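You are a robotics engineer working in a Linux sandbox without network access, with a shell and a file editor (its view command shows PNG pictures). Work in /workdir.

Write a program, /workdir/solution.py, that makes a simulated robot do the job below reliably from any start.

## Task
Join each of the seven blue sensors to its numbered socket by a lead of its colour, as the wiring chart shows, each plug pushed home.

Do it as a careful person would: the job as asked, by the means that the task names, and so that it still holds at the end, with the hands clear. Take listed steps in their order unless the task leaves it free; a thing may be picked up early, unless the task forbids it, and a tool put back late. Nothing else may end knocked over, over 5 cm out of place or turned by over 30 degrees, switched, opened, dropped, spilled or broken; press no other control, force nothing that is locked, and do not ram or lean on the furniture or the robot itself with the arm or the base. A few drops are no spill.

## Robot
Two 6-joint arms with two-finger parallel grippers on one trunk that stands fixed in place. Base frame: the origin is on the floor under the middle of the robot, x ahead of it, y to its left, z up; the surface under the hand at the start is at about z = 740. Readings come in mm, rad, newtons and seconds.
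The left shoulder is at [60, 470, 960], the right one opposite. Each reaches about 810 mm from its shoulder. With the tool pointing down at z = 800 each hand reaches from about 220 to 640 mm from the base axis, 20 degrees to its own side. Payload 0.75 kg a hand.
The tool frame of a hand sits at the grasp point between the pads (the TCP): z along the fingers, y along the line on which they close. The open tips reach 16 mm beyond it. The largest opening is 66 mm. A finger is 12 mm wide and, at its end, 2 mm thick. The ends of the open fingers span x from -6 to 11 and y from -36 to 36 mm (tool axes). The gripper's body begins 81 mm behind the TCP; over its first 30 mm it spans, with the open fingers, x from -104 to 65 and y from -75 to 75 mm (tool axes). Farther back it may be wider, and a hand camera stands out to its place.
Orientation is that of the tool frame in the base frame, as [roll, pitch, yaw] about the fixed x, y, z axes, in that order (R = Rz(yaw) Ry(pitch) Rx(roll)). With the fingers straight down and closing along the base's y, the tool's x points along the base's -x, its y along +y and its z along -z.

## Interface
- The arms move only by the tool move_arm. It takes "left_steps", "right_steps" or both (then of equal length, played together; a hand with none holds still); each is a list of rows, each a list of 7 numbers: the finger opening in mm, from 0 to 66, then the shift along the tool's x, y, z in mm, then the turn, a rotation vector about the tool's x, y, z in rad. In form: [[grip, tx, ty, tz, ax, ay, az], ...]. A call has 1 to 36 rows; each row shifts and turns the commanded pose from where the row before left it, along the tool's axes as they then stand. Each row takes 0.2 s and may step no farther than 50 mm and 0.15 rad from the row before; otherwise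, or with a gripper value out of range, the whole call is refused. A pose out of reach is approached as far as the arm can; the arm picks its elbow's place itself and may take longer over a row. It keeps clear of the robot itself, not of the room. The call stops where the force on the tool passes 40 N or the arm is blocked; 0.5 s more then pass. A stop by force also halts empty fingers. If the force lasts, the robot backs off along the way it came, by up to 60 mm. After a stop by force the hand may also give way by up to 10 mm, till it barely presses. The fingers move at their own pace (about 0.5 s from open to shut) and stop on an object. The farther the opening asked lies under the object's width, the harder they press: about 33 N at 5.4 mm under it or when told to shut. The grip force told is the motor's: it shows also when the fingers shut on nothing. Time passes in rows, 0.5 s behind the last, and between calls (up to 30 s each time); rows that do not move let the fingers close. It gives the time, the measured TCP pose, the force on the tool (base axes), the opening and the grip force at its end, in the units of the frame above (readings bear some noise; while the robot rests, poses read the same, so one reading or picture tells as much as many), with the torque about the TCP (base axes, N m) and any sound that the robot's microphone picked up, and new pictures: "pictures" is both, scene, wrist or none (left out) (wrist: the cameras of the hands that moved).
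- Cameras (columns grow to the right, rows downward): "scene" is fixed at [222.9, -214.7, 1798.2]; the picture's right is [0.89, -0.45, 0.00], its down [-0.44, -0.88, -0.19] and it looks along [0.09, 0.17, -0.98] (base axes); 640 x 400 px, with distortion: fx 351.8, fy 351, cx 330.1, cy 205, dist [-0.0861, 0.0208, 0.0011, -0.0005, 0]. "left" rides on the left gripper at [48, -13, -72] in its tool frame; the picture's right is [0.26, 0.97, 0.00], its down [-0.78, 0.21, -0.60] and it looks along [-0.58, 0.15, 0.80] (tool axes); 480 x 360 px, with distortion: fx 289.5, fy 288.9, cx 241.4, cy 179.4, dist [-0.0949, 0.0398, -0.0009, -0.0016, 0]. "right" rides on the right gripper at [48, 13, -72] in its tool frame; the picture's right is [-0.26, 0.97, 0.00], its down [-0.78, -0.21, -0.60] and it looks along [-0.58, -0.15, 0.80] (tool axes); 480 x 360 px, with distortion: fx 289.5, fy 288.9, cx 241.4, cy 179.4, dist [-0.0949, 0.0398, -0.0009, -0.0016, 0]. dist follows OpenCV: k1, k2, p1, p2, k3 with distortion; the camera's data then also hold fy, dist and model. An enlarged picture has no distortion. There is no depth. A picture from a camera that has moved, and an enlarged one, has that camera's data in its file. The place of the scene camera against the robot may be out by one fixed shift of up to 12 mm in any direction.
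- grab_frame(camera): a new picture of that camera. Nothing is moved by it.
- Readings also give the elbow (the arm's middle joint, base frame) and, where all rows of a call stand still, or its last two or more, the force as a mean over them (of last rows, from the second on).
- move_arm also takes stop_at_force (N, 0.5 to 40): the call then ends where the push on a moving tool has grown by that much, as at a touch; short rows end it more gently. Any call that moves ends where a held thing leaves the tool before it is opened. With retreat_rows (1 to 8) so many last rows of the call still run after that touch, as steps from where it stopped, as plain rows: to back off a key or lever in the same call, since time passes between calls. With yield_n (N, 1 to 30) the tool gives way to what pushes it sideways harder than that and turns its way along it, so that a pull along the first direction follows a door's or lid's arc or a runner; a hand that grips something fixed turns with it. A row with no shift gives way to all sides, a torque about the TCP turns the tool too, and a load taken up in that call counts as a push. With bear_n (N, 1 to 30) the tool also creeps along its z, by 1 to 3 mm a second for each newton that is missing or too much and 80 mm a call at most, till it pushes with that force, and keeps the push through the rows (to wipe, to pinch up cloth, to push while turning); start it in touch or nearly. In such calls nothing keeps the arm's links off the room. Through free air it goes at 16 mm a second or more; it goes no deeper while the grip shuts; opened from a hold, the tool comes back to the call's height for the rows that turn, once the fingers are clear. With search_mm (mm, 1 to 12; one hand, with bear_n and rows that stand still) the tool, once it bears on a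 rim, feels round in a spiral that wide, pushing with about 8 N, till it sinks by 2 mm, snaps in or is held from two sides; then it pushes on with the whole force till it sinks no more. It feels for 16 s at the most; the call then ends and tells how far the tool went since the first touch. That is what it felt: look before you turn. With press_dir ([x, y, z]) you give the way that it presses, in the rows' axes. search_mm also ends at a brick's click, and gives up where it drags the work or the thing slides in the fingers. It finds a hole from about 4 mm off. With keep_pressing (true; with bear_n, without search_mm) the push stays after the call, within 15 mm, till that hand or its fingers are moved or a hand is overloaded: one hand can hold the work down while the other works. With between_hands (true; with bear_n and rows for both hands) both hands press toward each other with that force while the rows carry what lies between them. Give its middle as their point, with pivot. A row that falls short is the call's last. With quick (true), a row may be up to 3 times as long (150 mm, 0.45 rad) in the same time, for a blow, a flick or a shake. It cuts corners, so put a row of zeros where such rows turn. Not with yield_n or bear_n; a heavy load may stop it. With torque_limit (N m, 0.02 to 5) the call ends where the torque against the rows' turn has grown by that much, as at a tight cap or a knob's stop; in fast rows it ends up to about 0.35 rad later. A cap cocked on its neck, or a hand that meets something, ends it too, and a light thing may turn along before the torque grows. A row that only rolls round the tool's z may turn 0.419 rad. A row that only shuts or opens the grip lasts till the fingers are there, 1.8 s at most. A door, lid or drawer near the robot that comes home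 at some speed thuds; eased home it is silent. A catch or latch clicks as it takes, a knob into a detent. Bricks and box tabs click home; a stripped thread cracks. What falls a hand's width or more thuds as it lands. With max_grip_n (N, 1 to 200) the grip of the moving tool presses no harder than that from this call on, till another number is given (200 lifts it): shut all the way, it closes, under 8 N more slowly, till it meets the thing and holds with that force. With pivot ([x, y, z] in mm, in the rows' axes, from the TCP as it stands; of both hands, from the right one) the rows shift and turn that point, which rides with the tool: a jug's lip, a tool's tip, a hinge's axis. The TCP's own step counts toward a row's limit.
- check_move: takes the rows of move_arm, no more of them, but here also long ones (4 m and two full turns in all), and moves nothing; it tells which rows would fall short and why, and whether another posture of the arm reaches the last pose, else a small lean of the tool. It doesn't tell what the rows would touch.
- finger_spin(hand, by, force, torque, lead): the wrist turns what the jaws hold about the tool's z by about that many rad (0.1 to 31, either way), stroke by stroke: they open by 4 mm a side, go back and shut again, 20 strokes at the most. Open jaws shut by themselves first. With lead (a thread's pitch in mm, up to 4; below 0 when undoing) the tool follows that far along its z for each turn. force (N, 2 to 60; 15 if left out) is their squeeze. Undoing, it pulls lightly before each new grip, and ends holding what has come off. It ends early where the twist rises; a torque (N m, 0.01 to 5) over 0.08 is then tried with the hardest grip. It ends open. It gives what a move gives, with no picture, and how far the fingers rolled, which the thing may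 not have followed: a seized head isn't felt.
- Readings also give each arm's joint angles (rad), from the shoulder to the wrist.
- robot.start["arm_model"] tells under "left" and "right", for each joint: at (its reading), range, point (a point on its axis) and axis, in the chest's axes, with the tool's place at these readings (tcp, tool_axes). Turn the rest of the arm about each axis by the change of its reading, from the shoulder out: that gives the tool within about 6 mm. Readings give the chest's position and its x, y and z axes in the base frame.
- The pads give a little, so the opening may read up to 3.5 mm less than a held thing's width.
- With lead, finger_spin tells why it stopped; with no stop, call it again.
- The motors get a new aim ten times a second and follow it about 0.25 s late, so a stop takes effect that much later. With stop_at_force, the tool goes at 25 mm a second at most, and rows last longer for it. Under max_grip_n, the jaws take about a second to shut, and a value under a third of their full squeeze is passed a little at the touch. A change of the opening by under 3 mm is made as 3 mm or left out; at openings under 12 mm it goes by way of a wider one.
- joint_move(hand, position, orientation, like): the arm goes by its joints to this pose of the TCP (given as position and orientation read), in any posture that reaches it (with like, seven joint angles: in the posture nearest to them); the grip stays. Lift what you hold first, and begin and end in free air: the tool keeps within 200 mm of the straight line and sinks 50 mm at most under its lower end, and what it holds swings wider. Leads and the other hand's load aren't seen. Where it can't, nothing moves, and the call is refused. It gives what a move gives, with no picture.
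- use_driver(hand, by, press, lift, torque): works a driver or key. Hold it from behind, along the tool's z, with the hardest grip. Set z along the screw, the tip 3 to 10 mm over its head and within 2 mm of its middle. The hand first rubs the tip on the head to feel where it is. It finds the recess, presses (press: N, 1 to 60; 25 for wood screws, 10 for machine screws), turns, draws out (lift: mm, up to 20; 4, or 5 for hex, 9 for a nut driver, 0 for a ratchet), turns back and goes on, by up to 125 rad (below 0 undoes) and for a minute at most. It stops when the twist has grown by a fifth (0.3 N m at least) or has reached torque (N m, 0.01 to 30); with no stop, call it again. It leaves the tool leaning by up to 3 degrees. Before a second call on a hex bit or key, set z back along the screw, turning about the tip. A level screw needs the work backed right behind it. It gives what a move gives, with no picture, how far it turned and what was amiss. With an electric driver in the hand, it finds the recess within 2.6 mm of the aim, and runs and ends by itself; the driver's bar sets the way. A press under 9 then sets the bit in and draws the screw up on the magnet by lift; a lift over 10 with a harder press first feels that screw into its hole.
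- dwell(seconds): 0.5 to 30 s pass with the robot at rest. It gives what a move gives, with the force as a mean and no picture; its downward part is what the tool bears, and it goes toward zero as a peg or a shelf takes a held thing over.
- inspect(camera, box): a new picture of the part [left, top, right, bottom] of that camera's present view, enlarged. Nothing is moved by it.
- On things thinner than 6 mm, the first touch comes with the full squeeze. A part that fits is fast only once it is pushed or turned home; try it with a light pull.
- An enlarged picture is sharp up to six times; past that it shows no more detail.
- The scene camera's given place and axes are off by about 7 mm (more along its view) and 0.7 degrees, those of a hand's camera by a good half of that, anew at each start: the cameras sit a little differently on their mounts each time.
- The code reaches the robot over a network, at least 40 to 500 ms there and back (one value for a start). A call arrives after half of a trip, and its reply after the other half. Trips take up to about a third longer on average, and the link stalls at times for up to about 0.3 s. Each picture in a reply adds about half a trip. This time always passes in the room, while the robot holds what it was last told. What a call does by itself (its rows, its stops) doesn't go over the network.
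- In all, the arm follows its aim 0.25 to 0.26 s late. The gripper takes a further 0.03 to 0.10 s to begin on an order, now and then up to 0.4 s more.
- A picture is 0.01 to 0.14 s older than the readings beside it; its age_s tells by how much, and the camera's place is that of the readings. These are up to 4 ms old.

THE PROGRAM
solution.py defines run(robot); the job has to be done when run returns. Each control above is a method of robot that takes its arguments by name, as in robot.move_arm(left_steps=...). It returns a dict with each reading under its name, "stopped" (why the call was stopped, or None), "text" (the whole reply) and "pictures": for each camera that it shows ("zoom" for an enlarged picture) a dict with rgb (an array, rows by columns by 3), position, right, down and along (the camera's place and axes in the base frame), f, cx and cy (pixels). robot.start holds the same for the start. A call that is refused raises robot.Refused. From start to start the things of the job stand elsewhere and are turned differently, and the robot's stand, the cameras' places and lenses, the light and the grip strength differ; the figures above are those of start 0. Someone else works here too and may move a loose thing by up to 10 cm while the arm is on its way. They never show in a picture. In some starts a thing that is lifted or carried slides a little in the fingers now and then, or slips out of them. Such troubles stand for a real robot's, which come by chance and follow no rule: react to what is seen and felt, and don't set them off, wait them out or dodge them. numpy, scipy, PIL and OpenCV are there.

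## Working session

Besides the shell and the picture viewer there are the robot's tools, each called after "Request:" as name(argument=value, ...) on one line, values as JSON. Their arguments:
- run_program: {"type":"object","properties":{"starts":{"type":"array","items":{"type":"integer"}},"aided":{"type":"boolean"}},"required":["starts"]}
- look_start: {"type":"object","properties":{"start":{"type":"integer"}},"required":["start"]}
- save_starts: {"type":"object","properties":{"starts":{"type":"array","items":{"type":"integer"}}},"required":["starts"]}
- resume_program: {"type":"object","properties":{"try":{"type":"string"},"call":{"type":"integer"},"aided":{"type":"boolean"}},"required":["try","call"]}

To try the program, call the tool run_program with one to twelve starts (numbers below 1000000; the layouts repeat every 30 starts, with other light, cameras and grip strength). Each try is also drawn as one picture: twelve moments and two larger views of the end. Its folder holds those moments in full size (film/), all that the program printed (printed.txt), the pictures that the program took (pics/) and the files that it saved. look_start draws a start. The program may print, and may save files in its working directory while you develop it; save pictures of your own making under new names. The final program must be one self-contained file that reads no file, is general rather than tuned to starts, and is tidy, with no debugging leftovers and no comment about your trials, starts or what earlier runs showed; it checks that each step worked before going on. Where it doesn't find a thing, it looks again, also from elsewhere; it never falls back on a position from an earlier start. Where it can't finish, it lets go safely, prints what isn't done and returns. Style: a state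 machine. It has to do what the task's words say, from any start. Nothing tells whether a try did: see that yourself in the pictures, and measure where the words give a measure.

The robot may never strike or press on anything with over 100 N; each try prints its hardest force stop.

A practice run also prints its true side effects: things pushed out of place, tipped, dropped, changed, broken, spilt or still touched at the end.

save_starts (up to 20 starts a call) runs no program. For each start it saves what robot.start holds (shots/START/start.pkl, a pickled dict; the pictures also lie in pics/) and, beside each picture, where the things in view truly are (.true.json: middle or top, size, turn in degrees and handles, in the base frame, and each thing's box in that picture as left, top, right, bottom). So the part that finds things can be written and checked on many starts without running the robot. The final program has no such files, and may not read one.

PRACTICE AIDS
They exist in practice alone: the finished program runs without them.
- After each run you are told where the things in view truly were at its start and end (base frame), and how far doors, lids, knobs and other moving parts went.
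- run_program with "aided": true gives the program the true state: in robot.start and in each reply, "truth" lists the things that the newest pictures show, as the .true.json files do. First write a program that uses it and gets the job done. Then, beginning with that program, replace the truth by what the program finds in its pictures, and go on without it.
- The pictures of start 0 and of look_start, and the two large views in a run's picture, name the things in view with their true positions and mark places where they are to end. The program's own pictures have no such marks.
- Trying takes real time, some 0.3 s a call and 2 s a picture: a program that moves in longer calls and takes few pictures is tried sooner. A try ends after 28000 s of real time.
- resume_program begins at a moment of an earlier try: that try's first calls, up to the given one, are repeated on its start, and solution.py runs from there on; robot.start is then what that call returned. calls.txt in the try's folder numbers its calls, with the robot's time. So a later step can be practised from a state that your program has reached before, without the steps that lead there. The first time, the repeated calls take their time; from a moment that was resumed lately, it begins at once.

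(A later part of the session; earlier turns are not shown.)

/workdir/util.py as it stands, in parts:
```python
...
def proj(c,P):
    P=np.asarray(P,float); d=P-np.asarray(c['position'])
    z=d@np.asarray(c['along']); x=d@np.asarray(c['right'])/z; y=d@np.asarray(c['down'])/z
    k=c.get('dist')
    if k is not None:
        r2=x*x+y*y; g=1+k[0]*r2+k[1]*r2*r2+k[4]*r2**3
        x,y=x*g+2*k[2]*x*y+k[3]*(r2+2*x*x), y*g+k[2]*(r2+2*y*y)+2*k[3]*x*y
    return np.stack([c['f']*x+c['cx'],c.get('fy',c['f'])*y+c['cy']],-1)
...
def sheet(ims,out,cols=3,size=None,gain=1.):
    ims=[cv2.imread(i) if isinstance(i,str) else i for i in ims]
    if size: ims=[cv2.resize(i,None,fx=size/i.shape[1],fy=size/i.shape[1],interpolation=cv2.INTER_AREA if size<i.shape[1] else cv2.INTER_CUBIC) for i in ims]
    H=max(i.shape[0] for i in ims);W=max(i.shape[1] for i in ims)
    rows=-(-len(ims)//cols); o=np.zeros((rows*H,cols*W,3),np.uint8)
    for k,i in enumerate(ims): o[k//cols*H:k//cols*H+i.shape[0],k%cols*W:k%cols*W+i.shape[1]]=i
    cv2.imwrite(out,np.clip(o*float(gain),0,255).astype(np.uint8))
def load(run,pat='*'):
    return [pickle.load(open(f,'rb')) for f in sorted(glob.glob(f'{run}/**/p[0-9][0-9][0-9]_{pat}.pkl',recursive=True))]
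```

Request:
run_program(starts=[0,4,6,10])

```text
start 0: the program ran to its end; ended at 71 s after 60 calls; force stops 0; side effects: none; picture: runs/005_start0/film.png
truly, at the start (base frame, mm): yellow sensor lead middle [324.0, 121.0, 743.0]; yellow plug middle [277.0, 15.0, 747.0], turned -15.0 degrees; yellow plug middle [316.0, 5.0, 747.0], turned 167.0 degrees; yellow sensor lead middle [401.0, -426.0, 743.0]; yellow plug middle [343.0, -329.0, 747.0], turned -152.0 degrees; yellow plug middle [378.0, -310.0, 747.0], turned 28.0 degrees; orange sensor lead middle [298.0, 254.0, 743.0]; orange plug middle [273.0, 141.0, 747.0], turned -4.0 degrees; orange plug middle [313.0, 139.0, 747.0], turned 178.0 degrees; black sensor lead middle [471.0, -478.0, 743.0]; black plug middle [412.0, -378.0, 747.0], turned -160.0 degrees; black plug middle [449.0, -364.0, 747.0], turned 21.0 degrees; orange sensor lead middle [400.0, 263.0, 743.0]; orange plug middle [450.0, 159.0, 747.0], turned 35.0 degrees; orange plug middle [483.0, 183.0, 747.0], turned -143.0 degrees; black sensor lead middle [570.0, 229.0, 743.0]
truly, at the end (base frame, mm): yellow sensor lead middle [324.0, 121.0, 743.0]; yellow plug middle [277.0, 15.0, 747.0], turned -15.0 degrees; yellow plug middle [316.0, 5.0, 747.0], turned 167.0 degrees; yellow sensor lead middle [401.0, -426.0, 743.0]; yellow plug middle [343.0, -329.0, 747.0], turned -152.0 degrees; yellow plug middle [378.0, -310.0, 747.0], turned 28.0 degrees; orange sensor lead middle [298.0, 254.0, 743.0]; orange plug middle [273.0, 141.0, 747.0], turned -4.0 degrees; orange plug middle [313.0, 139.0, 747.0], turned 178.0 degrees; black sensor lead middle [471.0, -478.0, 743.0]; black plug middle [412.0, -378.0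, 747.0], turned -160.0 degrees; black plug middle [449.0, -364.0, 747.0], turned 21.0 degrees; orange sensor lead middle [400.0, 263.0, 743.0]; orange plug middle [450.0, 159.0, 747.0], turned 35.0 degrees; orange plug middle [483.0, 183.0, 747.0], turned -143.0 degrees; black sensor lead middle [570.0, 229.0, 743.0]
.8 cmd [416.21 154.67 990.  ] err [-2.51  0.43  0.6 ] [-0.09  0.11 -0.32] F [-8.2, 7.4, -4.3] gap 65.9 0.0 q [0.726, 0.41, 0.0, 1.23, 0.003, 1.501, 0.719]
left t 43.4 cmd [476.21 -35.33 960.  ] err [-28.01  91.73  21.6 ] [-0.84 -0.69 -0.21] F [-4.4, 4.5, -0.5] gap 65.9 0.1 q [0.817, 0.974, 0.0, 0.25, 0.0, 1.901, 0.813]
left t 44.7 cmd [536.21 -95.33 940.  ] err [-88.91 152.63  37.1 ] [-0.09 -0.11 -0.21] F [-3.2, 5.3, 0.8] gap 65.9 0.1 q [0.817, 0.983, 0.0, 0.25, 0.0, 1.908, 0.813]
left t 46.5 cmd [516.21   4.67 890.  ] err [-87.31 152.93  27.  ] [0.72 0.8  0.2 ] F [9.9, -8.7, 0.2] gap 65.9 0.1 q [0.703, 0.504, 0.0, 1.325, 0.0, 1.33, 0.705]
left t 48.3 cmd [476.21   4.67 920.  ] err [-89.71 153.03  28.7 ] [ 0.4   0.71 -0.02] F [6.5, -8.3, 0.1] gap 65.9 0.0 q [0.908, 0.202, 0.0, 1.747, -0.41, 0.967, 1.101]
left t 50.0 cmd [476.21 -95.33 920.  ] err [-92.51 156.33  34.2 ] [ 0.07  0.35 -0.26] F [-4.2, 9.0, -1.4] gap 65.9 0.0 q [1.124, 0.403, 0.0, 1.524, -0.742, 1.014, 1.459]
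left t 52.4 cmd [476.21 -95.33 920.  ] err [-89.51 153.43  26.8 ] [ 0.85  0.13 -0.22] F [6.3, -8.8, -0.9] gap 65.9 0.2 q [0.939, 0.251, 0.0, 1.785, -0.244, 0.438, 0.333]
left t 53.9 cmd [536.21 -75.33 920.  ] err [-90.61 153.63  39.  ] [-0.3  -0.38 -0.11] F [0.6, -1.9, 4.0] gap 65.9 0.1 q [0.796, 0.26, 0.0, 1.827, -0.044, 0.173, 0.047]
left t 56.3 cmd [536.21 -55.33 920.  ] err [-92.81 154.73  35.  ] [-0.39  0.02  0.45] F [-9.7, 5.3, -1.4] gap 65.9 0.0 q [0.562, 0.4, 0.0, 1.532, 0.745, 0.932, -1.374]
left t 58.4 cmd [476.21 -35.33 920.  ] err [-92.01 154.93  23.7 ] [0.6  0.71 0.06] F [-0.3, 0.7, -5.1] gap 65.9 0.1 q [0.771, 0.377, 0.0, 1.45, 0.134, 1.211, -0.838]
left t 60.2 cmd [476.21 -35.33 920.  ] err [-91.41 154.33  35.1 ] [-0.5  -0.2  -0.16] F [-9.1, 11.0, -2.9] gap 65.9 0.1 q [0.892, 0.592, 0.0, 1.07, -0.162, 1.676, -0.684]
left t 63.0 cmd [536.21   4.67 910.  ] err [-90.21 153.83  25.9 ] [ 0.46  0.86 -0.17] F [12.3, -10.1, 0.3] gap 65.9 0.0 q [0.677, 0.536, 0.0, 1.21, 0.003, 1.415, 0.15]
left t 65.8 cmd [496.21   4.67 910.  ] err [-89.31 151.53  34.  ] [-0.62  0.02 -0.42] F [3.4, -4.0, 0.2] gap 65.9 0.0 q [0.946, 0.367, 0.0, 1.55, -0.553, 1.213, 1.66]
left t 68.0 cmd [416.21 154.67 990.  ] err [-88.01 151.83  32.1 ] [-0.38 -0.17  0.09] F [7.5, -4.9, 2.7] gap 65.9 0.1 q [0.545, -0.143, 0.0, 1.861, 0.005, 1.419, 0.546]
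left t 71.1 cmd [ 330.  600. 1100.] err [-93.6 153.8  23.9] [-1.58 -0.4   0.2 ] F [-3.5, -6.4, -6.3] gap 65.9 0.1 q [-1.026, -0.049, 0.0, 1.417, 0.019, 1.796, -1.019]

start 4: the program ran to its end; ended at 74 s after 60 calls; force stops 0; side effects: none; picture: runs/005_start4/film.png
truly, at the start (base frame, mm): yellow sensor lead middle [332.0, 199.0, 745.0]; yellow plug middle [311.0, 88.0, 747.0], turned -3.0 degrees; yellow plug middle [351.0, 86.0, 747.0], turned 177.0 degrees; yellow sensor lead middle [243.0, -283.0, 741.0]; yellow plug middle [282.0, -173.0, 747.0], turned -30.0 degrees; yellow plug middle [316.0, -194.0, 747.0], turned -30.0 degrees; orange sensor lead middle [300.0, 277.0, 743.0]; orange plug middle [313.0, 162.0, 747.0], turned 12.0 degrees; orange plug middle [352.0, 173.0, 747.0], turned 15.0 degrees; black sensor lead middle [387.0, -450.0, 743.0]; black plug middle [362.0, -336.0, 747.0], turned -178.0 degrees; black plug middle [401.0, -334.0, 747.0], turned 4.0 degrees; orange sensor lead middle [460.0, 327.0, 743.0]; orange plug middle [449.0, 212.0, 747.0], turned 4.0 degrees; orange plug middle [489.0, 215.0, 747.0], turned -175.0 degrees; black sensor lead middle [561.0, 324.0, 743.0]
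truly, at the end (base frame, mm): yellow sensor lead middle [332.0, 199.0, 745.0]; yellow plug middle [311.0, 88.0, 747.0], turned -3.0 degrees; yellow plug middle [351.0, 86.0, 747.0], turned 177.0 degrees; yellow sensor lead middle [243.0, -283.0, 741.0]; yellow plug middle [282.0, -173.0, 747.0], turned -30.0 degrees; yellow plug middle [316.0, -194.0, 747.0], turned -30.0 degrees; orange sensor lead middle [300.0, 277.0, 743.0]; orange plug middle [313.0, 162.0, 747.0], turned 12.0 degrees; orange plug middle [352.0, 173.0, 747.0], turned 15.0 degrees; black sensor lead middle [387.0, -450.0, 743.0]; black plug middle [362.0, -336.0, 747.0], turned -178.0 degrees; black plug middle [401.0, -334.0, 747.0], turned 4.0 degrees; orange sensor lead middle [460.0, 327.0, 743.0]; orange plug middle [449.0, 212.0, 747.0], turned 4.0 degrees; orange plug middle [489.0, 215.0, 747.0], turned -175.0 degrees; black sensor lead middle [561.0, 324.0, 743.0]
 [416.66 208.81 990.  ] err [-4.26  0.89 -0.1 ] [-0.2   0.52 -0.43] F [-7.7, 5.5, -3.4] gap 65.9 0.0 q [0.634, 0.286, 0.0, 1.422, 0.009, 1.438, 0.623]
left t 45.0 cmd [476.66  18.81 960.  ] err [-12.46  49.09  19.6 ] [-1.3  -0.97 -0.33] F [-1.7, 0.7, 2.4] gap 65.9 0.1 q [0.782, 0.99, 0.0, 0.227, 0.005, 1.899, 0.777]
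left t 46.3 cmd [536.66 -41.19 940.  ] err [-73.86 110.29  32.3 ] [-0.32  0.   -0.32] F [-4.2, 4.5, -0.2] gap 65.9 0.1 q [0.782, 0.997, 0.0, 0.236, 0.005, 1.904, 0.777]
left t 48.3 cmd [516.66  58.81 890.  ] err [-72.66 109.59  19.4 ] [0.49 0.97 0.2 ] F [10.6, -9.4, -0.8] gap 65.9 0.0 q [0.663, 0.529, 0.0, 1.311, 0.005, 1.321, 0.667]
left t 50.2 cmd [476.66  58.81 920.  ] err [-74.26 109.09  21.9 ] [0.29 0.71 0.1 ] F [6.7, -7.8, -1.1] gap 65.9 0.1 q [0.86, 0.218, 0.0, 1.751, -0.403, 0.932, 1.063]
left t 52.0 cmd [476.66 -41.19 920.  ] err [-76.06 111.19  27.1 ] [-0.25  0.29 -0.11] F [-4.1, 9.3, -0.2] gap 65.9 0.1 q [1.08, 0.408, 0.0, 1.541, -0.75, 0.969, 1.449]
left t 54.5 cmd [476.66 -41.19 920.  ] err [-74.36 109.49  19.2 ] [1.18 0.2  0.04] F [6.9, -9.1, -2.2] gap 65.9 0.0 q [0.895, 0.269, 0.0, 1.784, -0.195, 0.421, 0.257]
left t 56.1 cmd [536.66 -21.19 920.  ] err [-76.06 108.89  34.9 ] [-0.21 -0.39 -0.2 ] F [1.2, -1.4, 4.4] gap 65.9 0.1 q [0.752, 0.279, 0.0, 1.815, 0.166, 0.171, -0.19]
left t 58.6 cmd [536.66  -1.19 920.  ] err [-77.86 109.99  28.3 ] [-0.39  0.16  0.05] F [-9.5, 5.1, -0.3] gap 65.9 0.0 q [0.527, 0.436, 0.0, 1.497, 0.752, 0.958, -1.41]
left t 60.7 cmd [476.66  18.81 920.  ] err [-76.56 111.79  13.9 ] [0.71 1.22 0.09] F [0.1, -0.7, -6.0] gap 65.9 0.0 q [0.73, 0.403, 0.0, 1.443, 0.145, 1.206, -0.885]
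left t 62.7 cmd [476.66  18.81 920.  ] err [-76.06 109.99  28.3 ] [-0.68  0.03 -0.15] F [-8.7, 11.2, -2.1] gap 65.9 0.1 q [0.853, 0.607, 0.0, 1.066, -0.164, 1.658, -0.719]
left t 65.6 cmd [536.66  58.81 910.  ] err [-75.06 109.49  18.4 ] [ 0.7   0.79 -0.17] F [13.6, -9.6, 0.9] gap 65.9 0.0 q [0.646, 0.564, 0.0, 1.185, -0.002, 1.41, 0.117]
left t 68.5 cmd [496.66  58.81 910.  ] err [-74.16 107.59  27.3 ] [-0.47 -0.03 -0.25] F [3.8, -5.9, 1.4] gap 65.9 0.1 q [0.906, 0.379, 0.0, 1.555, -0.56, 1.18, 1.637]
left t 70.8 cmd [416.66 208.81 990.  ] err [-72.86 109.79  25.1 ] [-0.21 -0.    0.21] F [6.3, -2.5, 0.0] gap 65.9 0.0 q [0.487, -0.112, 0.0, 1.85, 0.003, 1.403, 0.49]
left t 73.8 cmd [ 330.  600. 1100.] err [-78.3 109.5  18.3] [-1.41 -0.29  0.2 ] F [-3.9, -4.9, -5.6] gap 65.9 0.1 q [-0.908, -0.148, 0.0, 1.543, 0.019, 1.763, -0.902]

start 6: the program ran to its end; ended at 65 s after 60 calls; force stops 0; side effects: none; picture: runs/005_start6/film.png
truly, at the start (base frame, mm): yellow sensor lead middle [314.0, 244.0, 743.0]; yellow plug middle [301.0, 123.0, 747.0], turned -1.0 degrees; yellow plug middle [354.0, 138.0, 747.0], turned -171.0 degrees; yellow sensor lead middle [360.0, -339.0, 743.0]; yellow plug middle [294.0, -246.0, 747.0], turned -150.0 degrees; yellow plug middle [329.0, -226.0, 747.0], turned 31.0 degrees; orange sensor lead middle [393.0, 237.0, 743.0]; orange plug middle [375.0, 124.0, 747.0], turned 4.0 degrees; orange plug middle [416.0, 121.0, 747.0], turned -179.0 degrees; black sensor lead middle [458.0, -470.0, 743.0]; black plug middle [405.0, -367.0, 747.0], turned -163.0 degrees; black plug middle [443.0, -355.0, 747.0], turned 18.0 degrees; orange sensor lead middle [456.0, 260.0, 743.0]; orange plug middle [453.0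, 144.0, 747.0], turned 7.0 degrees; orange plug middle [492.0, 150.0, 747.0], turned -171.0 degrees; black sensor lead middle [579.0, 262.0, 743.0]
truly, at the end (base frame, mm): yellow sensor lead middle [314.0, 244.0, 743.0]; yellow plug middle [301.0, 123.0, 747.0], turned -1.0 degrees; yellow plug middle [354.0, 138.0, 747.0], turned -171.0 degrees; yellow sensor lead middle [360.0, -339.0, 743.0]; yellow plug middle [294.0, -246.0, 747.0], turned -150.0 degrees; yellow plug middle [329.0, -226.0, 747.0], turned 31.0 degrees; orange sensor lead middle [393.0, 237.0, 743.0]; orange plug middle [375.0, 124.0, 747.0], turned 4.0 degrees; orange plug middle [416.0, 121.0, 747.0], turned -179.0 degrees; black sensor lead middle [458.0, -470.0, 743.0]; black plug middle [405.0, -367.0, 747.0], turned -163.0 degrees; black plug middle [443.0, -355.0, 747.0], turned 18.0 degrees; orange sensor lead middle [456.0, 260.0, 743.0]; orange plug middle [453.0, 144.0, 747.0], turned 7.0 degrees; orange plug middle [492.0, 150.0, 747.0], turned -171.0 degrees; black sensor lead middle [579.0, 262.0, 743.0]
05 990.  ] err [-4.03  0.65  2.5 ] [-0.09  0.11 -0.43] F [-6.8, 6.4, -3.1] gap 66.1 0.0 q [0.747, 0.4, 0.0, 1.241, 0.002, 1.501, 0.74]
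left t 39.8 cmd [469.33 -40.95 960.  ] err [-29.83  90.65  15.1 ] [ 0.02 -0.   -0.21] F [-3.9, 3.6, -0.3] gap 66.1 0.1 q [0.836, 0.988, 0.0, 0.246, 0.002, 1.908, 0.833]
left t 40.8 cmd [ 529.33 -100.95  940.  ] err [-89.83 150.65  35.1 ] [ 0.02 -0.   -0.21] F [-2.7, 4.7, 0.3] gap 66.1 0.1 q [0.836, 0.988, 0.0, 0.246, 0.002, 1.908, 0.833]
left t 42.6 cmd [509.33  -0.95 890.  ] err [-89.63 148.45  25.6 ] [0.78 0.98 0.2 ] F [9.6, -8.8, -0.8] gap 66.1 0.1 q [0.731, 0.506, 0.0, 1.328, 0.002, 1.33, 0.733]
left t 44.1 cmd [469.33  -0.95 920.  ] err [-90.63 148.95  27.4 ] [ 0.4   0.88 -0.03] F [4.9, -9.0, -1.2] gap 66.1 0.1 q [0.937, 0.215, 0.0, 1.733, -0.412, 0.981, 1.129]
left t 45.5 cmd [ 469.33 -100.95  920.  ] err [-93.23 151.25  32.3 ] [ 0.07  0.29 -0.26] F [-4.0, 8.4, 0.0] gap 66.1 0.0 q [1.148, 0.426, 0.0, 1.496, -0.744, 1.033, 1.477]
left t 47.8 cmd [ 469.33 -100.95  920.  ] err [-90.13 149.35  25.  ] [1.06 0.65 0.06] F [5.8, -9.8, -2.1] gap 66.1 0.1 q [0.967, 0.267, 0.0, 1.765, -0.269, 0.457, 0.38]
left t 49.0 cmd [529.33 -80.95 920.  ] err [-89.43 149.65  39.5 ] [ 0.04 -0.31  0.11] F [-0.6, -1.7, 2.8] gap 66.1 0.1 q [0.826, 0.269, 0.0, 1.81, -0.188, 0.192, 0.208]
left t 51.3 cmd [529.33 -60.95 920.  ] err [-92.23 149.95  34.3 ] [-0.39 -0.16  0.2 ] F [-7.2, 5.6, -0.4] gap 66.1 0.2 q [0.59, 0.401, 0.0, 1.532, 0.742, 0.913, -1.358]
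left t 53.1 cmd [469.33 -40.95 920.  ] err [-91.33 150.85  22.2 ] [0.6  0.77 0.11] F [1.3, -0.7, -4.9] gap 66.1 0.0 q [0.796, 0.386, 0.0, 1.442, 0.133, 1.208, -0.813]
left t 54.7 cmd [469.33 -40.95 920.  ] err [-91.43 149.65  34.9 ] [-0.39  0.03  0.02] F [-7.2, 10.3, -2.3] gap 66.1 0.0 q [0.913, 0.613, 0.0, 1.037, -0.157, 1.696, -0.661]
left t 57.2 cmd [529.33  -0.95 910.  ] err [-89.93 150.15  23.5 ] [ 0.68  1.   -0.17] F [10.2, -8.2, 0.3] gap 66.1 0.1 q [0.702, 0.543, 0.0, 1.204, 0.002, 1.415, 0.173]
left t 59.8 cmd [489.33  -0.95 910.  ] err [-89.33 147.55  32.5 ] [-0.67  0.11 -0.13] F [2.9, -3.3, 0.7] gap 66.1 0.0 q [0.97, 0.382, 0.0, 1.529, -0.548, 1.23, 1.681]
left t 62.1 cmd [409.33 149.05 990.  ] err [-87.93 148.25  31.5 ] [-0.26 -0.17 -0.09] F [8.0, -5.2, 0.4] gap 66.1 0.0 q [0.583, -0.145, 0.0, 1.864, 0.003, 1.417, 0.579]
left t 65.1 cmd [ 330.  600. 1100.] err [-91.8 149.   27.1] [-1.69 -0.52  0.31] F [-3.3, -4.8, -5.8] gap 66.1 0.0 q [-1.016, -0.058, 0.0, 1.415, 0.023, 1.805, -1.007]

start 10: the program ran to its end; ended at 72 s after 60 calls; force stops 0; side effects: none; picture: runs/005_start10/film.png
truly, at the start (base frame, mm): yellow sensor lead middle [276.0, 285.0, 743.0]; yellow plug middle [252.0, 171.0, 747.0], turned -3.0 degrees; yellow plug middle [293.0, 170.0, 747.0], turned 179.0 degrees; yellow sensor lead middle [319.0, -397.0, 743.0]; yellow plug middle [257.0, -297.0, 747.0], turned -160.0 degrees; yellow plug middle [294.0, -283.0, 747.0], turned 23.0 degrees; orange sensor lead middle [344.0, 238.0, 743.0]; orange plug middle [332.0, 122.0, 747.0], turned 3.0 degrees; orange plug middle [372.0, 125.0, 747.0], turned -175.0 degrees; black sensor lead middle [340.0, -477.0, 745.0]; black plug middle [375.0, -368.0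, 747.0], turned 154.0 degrees; black plug middle [415.0, -385.0, 747.0], turned 150.0 degrees; orange sensor lead middle [429.0, 243.0, 743.0]; orange plug middle [407.0, 129.0, 747.0], turned -2.0 degrees; orange plug middle [447.0, 129.0, 747.0], turned 180.0 degrees; black sensor lead middle [588.0, 234.0, 743.0]
truly, at the end (base frame, mm): yellow sensor lead middle [276.0, 285.0, 743.0]; yellow plug middle [252.0, 171.0, 747.0], turned -3.0 degrees; yellow plug middle [293.0, 170.0, 747.0], turned 179.0 degrees; yellow sensor lead middle [319.0, -397.0, 743.0]; yellow plug middle [257.0, -297.0, 747.0], turned -160.0 degrees; yellow plug middle [294.0, -283.0, 747.0], turned 23.0 degrees; orange sensor lead middle [344.0, 238.0, 743.0]; orange plug middle [332.0, 122.0, 747.0], turned 3.0 degrees; orange plug middle [372.0, 125.0, 747.0], turned -175.0 degrees; black sensor lead middle [340.0, -477.0, 745.0]; black plug middle [375.0, -368.0, 747.0], turned 154.0 degrees; black plug middle [415.0, -385.0, 747.0], turned 150.0 degrees; orange sensor lead middle [429.0, 243.0, 743.0]; orange plug middle [407.0, 129.0, 747.0], turned -2.0 degrees; orange plug middle [447.0, 129.0, 747.0], turned 180.0 degrees; black sensor lead middle [588.0, 234.0, 743.0]
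1.54 990.  ] err [-3.2   0.36  2.  ] [-0.21  0.17 -0.38] F [-8.0, 7.3, -3.2] gap 66.1 0.0 q [0.773, 0.34, 0.0, 1.335, 0.005, 1.468, 0.763]
left t 44.1 cmd [447.9  -38.46 960.  ] err [-24.3   72.46   9.8 ] [-0.03  0.23 -0.32] F [0.5, -0.5, -1.3] gap 66.1 0.1 q [0.874, 0.991, 0.0, 0.255, 0.003, 1.897, 0.869]
left t 45.3 cmd [507.9  -98.46 940.  ] err [-83.8  132.36  36.9 ] [-0.72 -0.4  -0.32] F [-3.5, 3.1, 1.4] gap 66.1 0.1 q [0.874, 0.984, 0.0, 0.246, 0.003, 1.899, 0.869]
left t 47.2 cmd [487.9    1.54 890.  ] err [-85.2  134.46  20.7 ] [0.89 1.2  0.08] F [10.3, -9.2, -0.4] gap 66.1 0.1 q [0.771, 0.499, 0.0, 1.358, 0.003, 1.312, 0.771]
left t 49.0 cmd [447.9    1.54 920.  ] err [-83.9  134.16  25.1 ] [0.19 0.71 0.06] F [4.7, -8.3, -0.1] gap 66.1 0.1 q [0.986, 0.222, 0.0, 1.735, -0.424, 0.988, 1.187]
left t 50.7 cmd [447.9  -98.46 920.  ] err [-86.6  137.86  32.6 ] [-0.07  0.29 -0.15] F [-4.2, 9.4, -0.3] gap 66.1 0.0 q [1.187, 0.438, 0.0, 1.473, -0.74, 1.065, 1.501]
left t 53.2 cmd [447.9  -98.46 920.  ] err [-84.2  135.26  23.1 ] [ 0.76 -0.02  0.16] F [6.0, -11.0, -1.3] gap 66.1 0.0 q [1.019, 0.271, 0.0, 1.77, -0.363, 0.454, 0.506]
left t 54.6 cmd [507.9  -78.46 920.  ] err [-84.1  134.36  36.2 ] [-0.61 -0.07  0.32] F [1.3, -2.0, 3.8] gap 66.1 0.0 q [0.874, 0.272, 0.0, 1.822, -0.393, 0.183, 0.452]
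left t 57.1 cmd [507.9  -58.46 920.  ] err [-87.4  135.86  31.3 ] [-0.22  0.16  0.39] F [-8.0, 5.2, -0.6] gap 66.1 0.1 q [0.632, 0.386, 0.0, 1.567, 0.742, 0.878, -1.33]
left t 59.2 cmd [447.9  -38.46 920.  ] err [-85.8  136.16  23.7 ] [ 0.09  0.6  -0.21] F [-2.9, 2.5, -4.4] gap 66.1 0.1 q [0.838, 0.374, 0.0, 1.457, 0.133, 1.192, -0.778]
left t 61.1 cmd [447.9  -38.46 920.  ] err [-86.   135.66  32.3 ] [-0.27 -0.09 -0.01] F [-8.1, 12.1, -3.3] gap 66.1 0.1 q [0.951, 0.613, 0.0, 1.045, -0.15, 1.693, -0.623]
left t 64.0 cmd [507.9    1.54 910.  ] err [-85.1  134.46  22.4 ] [ 0.88  0.88 -0.52] F [11.7, -10.5, 0.5] gap 66.1 0.1 q [0.744, 0.529, 0.0, 1.232, 0.0, 1.403, 0.211]
left t 66.7 cmd [467.9    1.54 910.  ] err [-85.   133.66  33.4 ] [-0.83 -0.11 -0.1 ] F [-1.5, 3.1, 1.7] gap 66.1 0.0 q [1.018, 0.379, 0.0, 1.531, -0.548, 1.251, 1.723]
left t 69.0 cmd [387.9  151.54 990.  ] err [-82.3  135.06  28.3 ] [-0.32 -0.29  0.09] F [6.4, -4.6, 1.9] gap 66.1 0.1 q [0.641, -0.168, 0.0, 1.899, 0.002, 1.403, 0.642]
left t 72.1 cmd [ 330.  600. 1100.] err [-88.  135.5  21.9] [-1.81 -0.29  0.32] F [-4.0, -5.8, -5.8] gap 66.1 0.1 q [-0.983, -0.091, 0.0, 1.47, 0.023, 1.785, -0.976]
```

```bash
cd /workdir; ls runs
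```

```text
002_start1
004_start0
005_start0
005_start10
005_start4
005_start6
```

```bash
cd /workdir; cat >> util.py <<'E'
def rays(c,uv):
    uv=np.asarray(uv,float).reshape(-1,2)
    K=np.array([[c['f'],0,c['cx']],[0,c.get('fy',c['f']),c['cy']],[0,0,1]])
    d=c.get('dist'); d=np.zeros(5) if d is None else np.asarray(d,float)
    n=cv2.undistortPointsIter(uv[:,None],K,d,None,None,(3,30,1e-9))[:,0]
    return np.c_[n,np.ones(len(n))]@np.array([c['right'],c['down'],c['along']])
def onz(c,uv,z):
    d=rays(c,uv); return c['position']+d*((z-c['position'][2])/d[:,2])[:,None]
def find_holes(c):
    g=c['rgb'].astype(np.float32).mean(2); g=cv2.GaussianBlur(g,(0,0),.6)
    out=[]
    for th in range(14,90,3):
        n,lab,st,cen=cv2.connectedComponentsWithStats((g<th).astype(np.uint8),connectivity=4)
        for k in range(1,n):
            x,y,w,h,a=st[k]
            if a<25 or a>1500 or x<4 or y<4 or x+w>g.shape[1]-4 or y+h>g.shape[0]-4: continue
            m=(lab[y-4:y+h+4,x-4:x+w+4]==k).astype(np.uint8)
            M=cv2.moments(m,True); det=(M['mu20']*M['mu02']-M['mu11']**2)/a/a
            if det<=0 or a/(4*np.pi*np.sqrt(det))<.975: continue
            ev=np.linalg.eigvalsh([[M['mu20'],M['mu11']],[M['mu11'],M['mu02']]])
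            if ev[1]>6*ev[0]: continue
            out.append((*cen[k],a,th))
    res=[]
    for o in sorted(out,key=lambda o:-o[2]):
        if all(np.hypot(o[0]-r[0],o[1]-r[1])>5 for r in res): res.append(o)
    return np.array(res).reshape(-1,4)
E
python3 -c "
from util import *
np.set_printoptions(precision=1,suppress=True,linewidth=200)
for s in (0,4,6,10):
    L=load(f'runs/005_start{s}','z')
    P=np.vstack([onz(l[2],find_holes(l[2])[:,:2],785) for l in L[1:]])
    P=P[np.lexsort((P[:,1],P[:,0]>np.mean(P[:,0])))]
    print(s,L[0][2]['position']);print(P[:,:2].T)
L=load(f'runs/005_start10','hand')
ims=[]
for l in L[:12]:
    im=l[2]['rgb'][:,:,::-1].copy()
    for h in find_holes(l[2]): cv2.circle(im,(int(h[0]),int(h[1])),12,(0,0,255),1)
    ims.append(im)
sheet(ims,'v/a.png',4,gain=1.3)
"
```

```text
0 [ 222.9 -214.7 1798.2]
[[ 418.6  418.9  419.3  384.9  419.6  384.9  419.8  419.9  420.1  420.5  536.9  563.2  547.5  616.   536.5  536.9  499.2  499.2  537.1  537.3  537.5  537.9  538.2  538.7]
 [-225.9 -182.4 -138.9  -99.4  -95.3  -57.2  -52.   -51.8   -8.5   35.1 -291.4 -272.2 -248.6 -231.  -226.8 -182.7 -144.  -139.3 -139.  -138.7  -94.8  -50.7   -6.4   37.7]]
4 [  -0.1  316.7 2103.2]
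[[ 417.4  417.8  418.4  418.2  418.8  418.7  419.3  419.8  420.2  487.7  538.1  538.5  539.   539.4  539.9  539.8  540.4  540.9]
 [-176.6 -132.8  -89.1  -88.9  -45.2  -45.    -1.3   42.6   86.5 -286.2 -183.1 -138.8  -94.4  -50.    -5.8   -5.7   38.6   83.1]]
6 [ -20.  -377.6 2083.5]
[[ 413.3  413.1  413.   412.9  412.7  412.8  412.5  412.4  540.2  534.   533.9  493.8  493.6  493.7  533.6  533.8  533.4  533.3  533.2  533.2]
 [-232.9 -189.  -145.1 -101.1  -57.2  -57.1  -13.3   30.7 -259.7 -231.1 -186.7 -149.4 -144.9 -144.7 -142.4 -142.3  -98.   -53.6   -9.1   35.4]]
10 [ 182.    35.1 1851.9]
[[ 406.6  387.9  388.1  388.4  388.4  388.7  388.7  353.8  389.   342.7  389.2  389.4  507.   507.3  469.2  469.3  507.4  469.2  469.3  507.7  507.7  508.   507.9  508.2  508.4]
 [-257.9 -231.5 -187.6 -143.7 -143.5  -99.7  -99.6  -99.6  -55.7  -55.2  -11.8   31.9 -236.  -191.5 -149.2 -148.9 -146.9 -144.4 -144.3 -102.3 -102.2  -57.8  -57.8  -13.3   31.1]]
```

View /workdir/v/a.png

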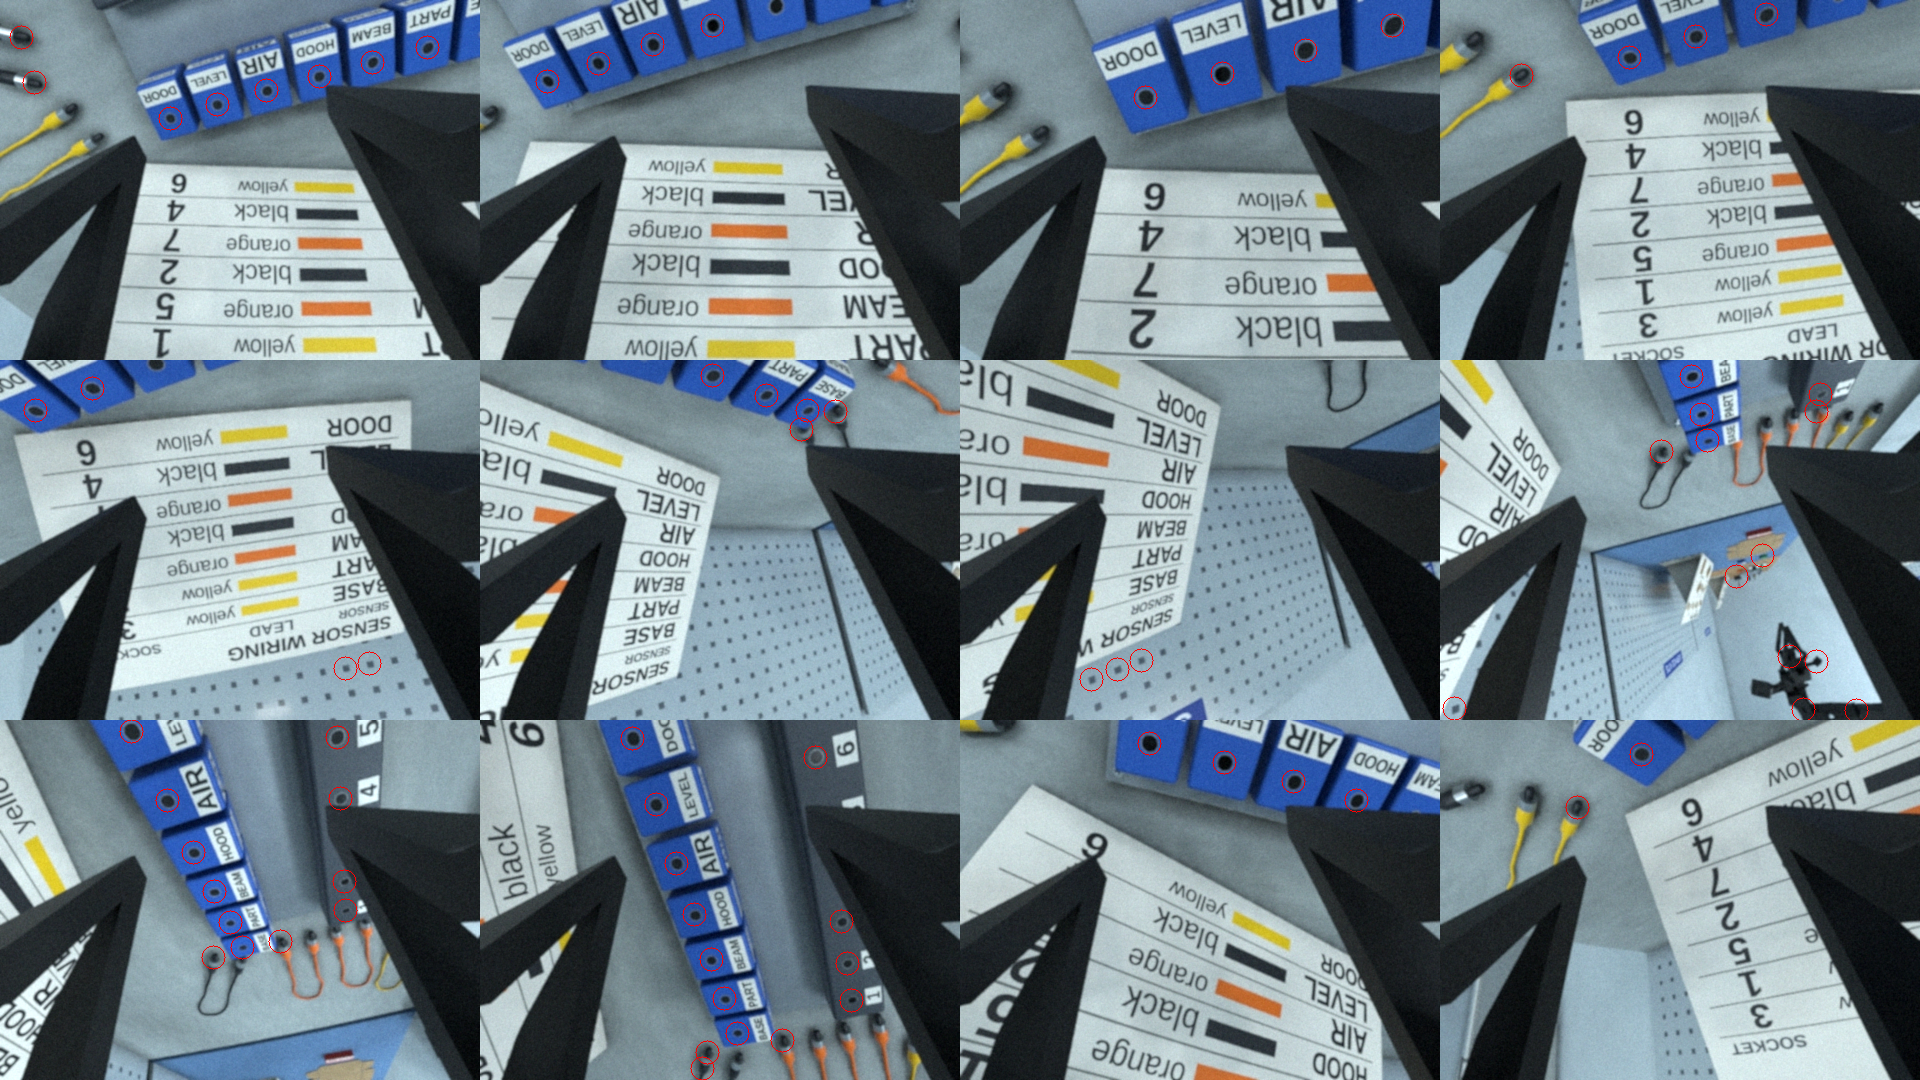

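```bash
cd /workdir; cat > kin.py <<'E'
import numpy as np
from scipy.spatial.transform import Rotation as Rot
SIDE={'left':-1,'right':1}
def rx(a): c,s=np.cos(a),np.sin(a); return np.array([[1,0,0],[0,c,-s],[0,s,c]])
def ry(a): c,s=np.cos(a),np.sin(a); return np.array([[c,0,s],[0,1,0],[-s,0,c]])
def rz(a): c,s=np.cos(a),np.sin(a); return np.array([[c,-s,0],[s,c,0],[0,0,1]])
R0=np.array([[0,0,1.],[0,1,0],[-1,0,0]])
LO=np.array([-3.054,-1.815,.3,-3.054,-1.833,-3.054]);HI=np.array([3.054,1.222,3.107,3.054,2.199,3.054])
def fk(h,q):
    s=SIDE[h]; A=rz(s*q[0])@ry(q[1]); B=A@ry(q[2]-np.pi/2)
    R=B@rx(s*q[3])@ry(q[4])@rx(s*q[5])@R0
    return np.array([60,-470*s,960])+A@[60,0,300]+B[:,0]*300+R[:,2]*199.7,R
def ik(h,p,R,flip=False):
    s=SIDE[h]; w=p-R[:,2]*199.7-[60,-470*s,960]
    r=np.hypot(w[0],w[1]); d=np.linalg.norm(w); L=np.hypot(60,300); b=np.arctan2(60,300)
    c=(d*d-L*L-300**2)/(2*L*300)
    if abs(c)>1: return None
    e=np.arccos(c); q0=np.arctan2(w[1],w[0]); q1=np.arctan2(r,w[2])-np.arctan2(300*np.sin(e),L+300*np.cos(e))-b; q2=e+b
    M=(rz(q0)@ry(q1+q2-np.pi/2)).T@R@R0.T
    g=-1 if flip else 1
    q4=g*np.arccos(np.clip(M[0,0],-1,1)); q3=np.arctan2(g*M[1,0],-g*M[2,0]); q5=np.arctan2(g*M[0,1],g*M[0,2])
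    return np.array([s*q0,q1,q2,s*q3,q4,s*q5])
E
cat > fit1.py <<'E'
from util import *; from kin import *
from scipy.optimize import least_squares
np.set_printoptions(precision=2,suppress=True,linewidth=200)
E=[]
for l in load('runs/005_start10','hand'):
    h=l[1]; q=np.delete(l[3][h+'_joint angles'],2); p,R=fk(h,q); P=np.array(l[3][h+'_position']); Q=Rot.from_euler('xyz',l[3][h+'_orientation']).as_matrix()
    E.append([*(p-P),*np.degrees(Rot.from_matrix(R@Q.T).as_rotvec()),*(1e3*(ik(h,P,Q)-q))])
print(np.mean(E,0),np.std(E,0))
D=[]
for s in (0,4,6,10):
    L=load(f'runs/005_start{s}','z')[1:]
    P=[];d=[]
    for l in L:
        uv=find_holes(l[2])[:,:2]; P.append(onz(l[2],uv,785)); d.append(rays(l[2],uv))
    P=np.vstack(P);d=np.vstack(d); best=None
    for o in P:
        G=np.array([[o[0]+118*r,o[1]+44*k] for r in(0,1) for k in range(7)])
        dd=np.linalg.norm(P[:,None,:2]-G,axis=2); n=(dd.min(0)<9).sum()
        if best is None or n>best[0]: best=n,dd,o
    n,dd,o=best; m=dd.min(1)<9; D.append((L[0][2]['position'],d[m],dd.argmin(1)[m],o))
def res(x):
    r=[]
    for j,(c,d,k,o) in enumerate(D):
        G=np.stack([x[0]*(k//7),44*(k%7)+x[2]*(k//7),x[1]*(k//7)],1); y=x[3+6*j:9+6*j]
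        G=Rot.from_rotvec(y[3:]).apply(G)+y[:3]
        r.append((c+d*((G[:,2]-c[2])/d[:,2])[:,None]-G)[:,:2].ravel()/.1); r.append(y[3:]/.007)
    return np.concatenate(r)
f=least_squares(res,np.r_[114,18,0,np.concatenate([[*d[3],0,0,0] for d in D])],loss='soft_l1'); print(f.x[:3],f.x[3:].reshape(-1,6),np.std(f.fun)*.1)
c=load('runs/005_start0','z')[1][2]; y=f.x[3:9]; ims=[]
for r in (1,0):
    X,Y=np.meshgrid(np.arange(30,-70,-.2),np.arange(300,120,-.2),indexing='ij')
    G=Rot.from_rotvec(y[3:]).apply(np.stack([X+r*f.x[0],Y,0*X+r*f.x[1]],-1).reshape(-1,3)).reshape(*X.shape,3)+y[:3]
    uv=proj(c,G).astype(np.float32); im=cv2.remap(c['rgb'],uv[...,0],uv[...,1],cv2.INTER_CUBIC)[:,:,::-1].copy()
    im[::50,::5]=(0,0,160); im[::5,180::50]=(0,0,160); ims.append(im)
sheet(ims,'v/a.png',2,gain=1.5)
E
python3 fit1.py
```

```text
[ 0.28 -0.05 -0.21  0.02  0.03  0.    0.21 -3.3   5.4  -0.21 -2.57  1.01] [0.31 0.36 0.34 0.06 0.06 0.06 0.65 4.34 8.94 1.47 4.74 1.32]
[115.08  13.94  -0.08] [[ 421.1  -225.97  772.07    0.     -0.     -0.01]
 [ 418.1  -177.47  782.83    0.01   -0.     -0.01]
 [ 413.97 -232.69  783.01    0.      0.      0.  ]
 [ 388.23 -232.    783.19   -0.01   -0.     -0.01]] 0.06331847071721174
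```

View /workdir/v/a.png

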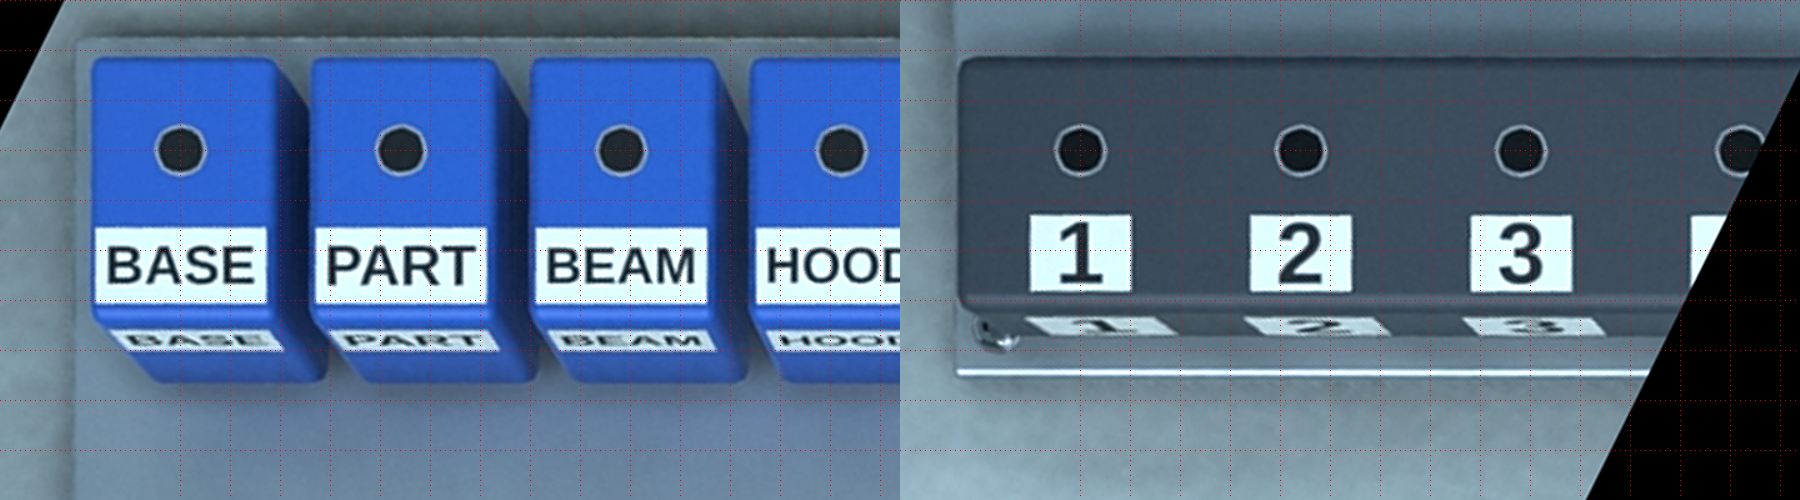

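```bash
cd /workdir; cat > fit2.py <<'E'
from util import *
L=load('runs/004_start0'); c=L[5][2]; ims=[]
for uv in ([[22,153],[180,270]],[[100,36],[256,150]]):
    P=onz(c,uv,747.3); d=P[1]-P[0]; print(P,np.linalg.norm(d)); d/=np.linalg.norm(d); n=np.cross([0,0,1],d)
    S,T=np.meshgrid(np.arange(-5,65,.05),np.arange(-10,10,.05))
    u=proj(c,P[0]+S[...,None]*d+T[...,None]*n).astype(np.float32)
    im=cv2.remap(c['rgb'],u[...,0],u[...,1],cv2.INTER_CUBIC)[:,:,::-1].copy()
    im[::100,::4]=(0,0,160); im[::4,::100]=(0,0,160); ims.append(im)
sheet(ims,'v/a.png',1,gain=1.5)
E
python3 fit2.py
```

```text
[[ 330.51186515 -299.51648305  747.3       ]
 [ 354.7516608  -347.53919809  747.3       ]] 53.79357631677993
[[ 365.47637028 -281.03010442  747.3       ]
 [ 389.54979147 -328.47700272  747.3       ]] 53.20467803820648
```

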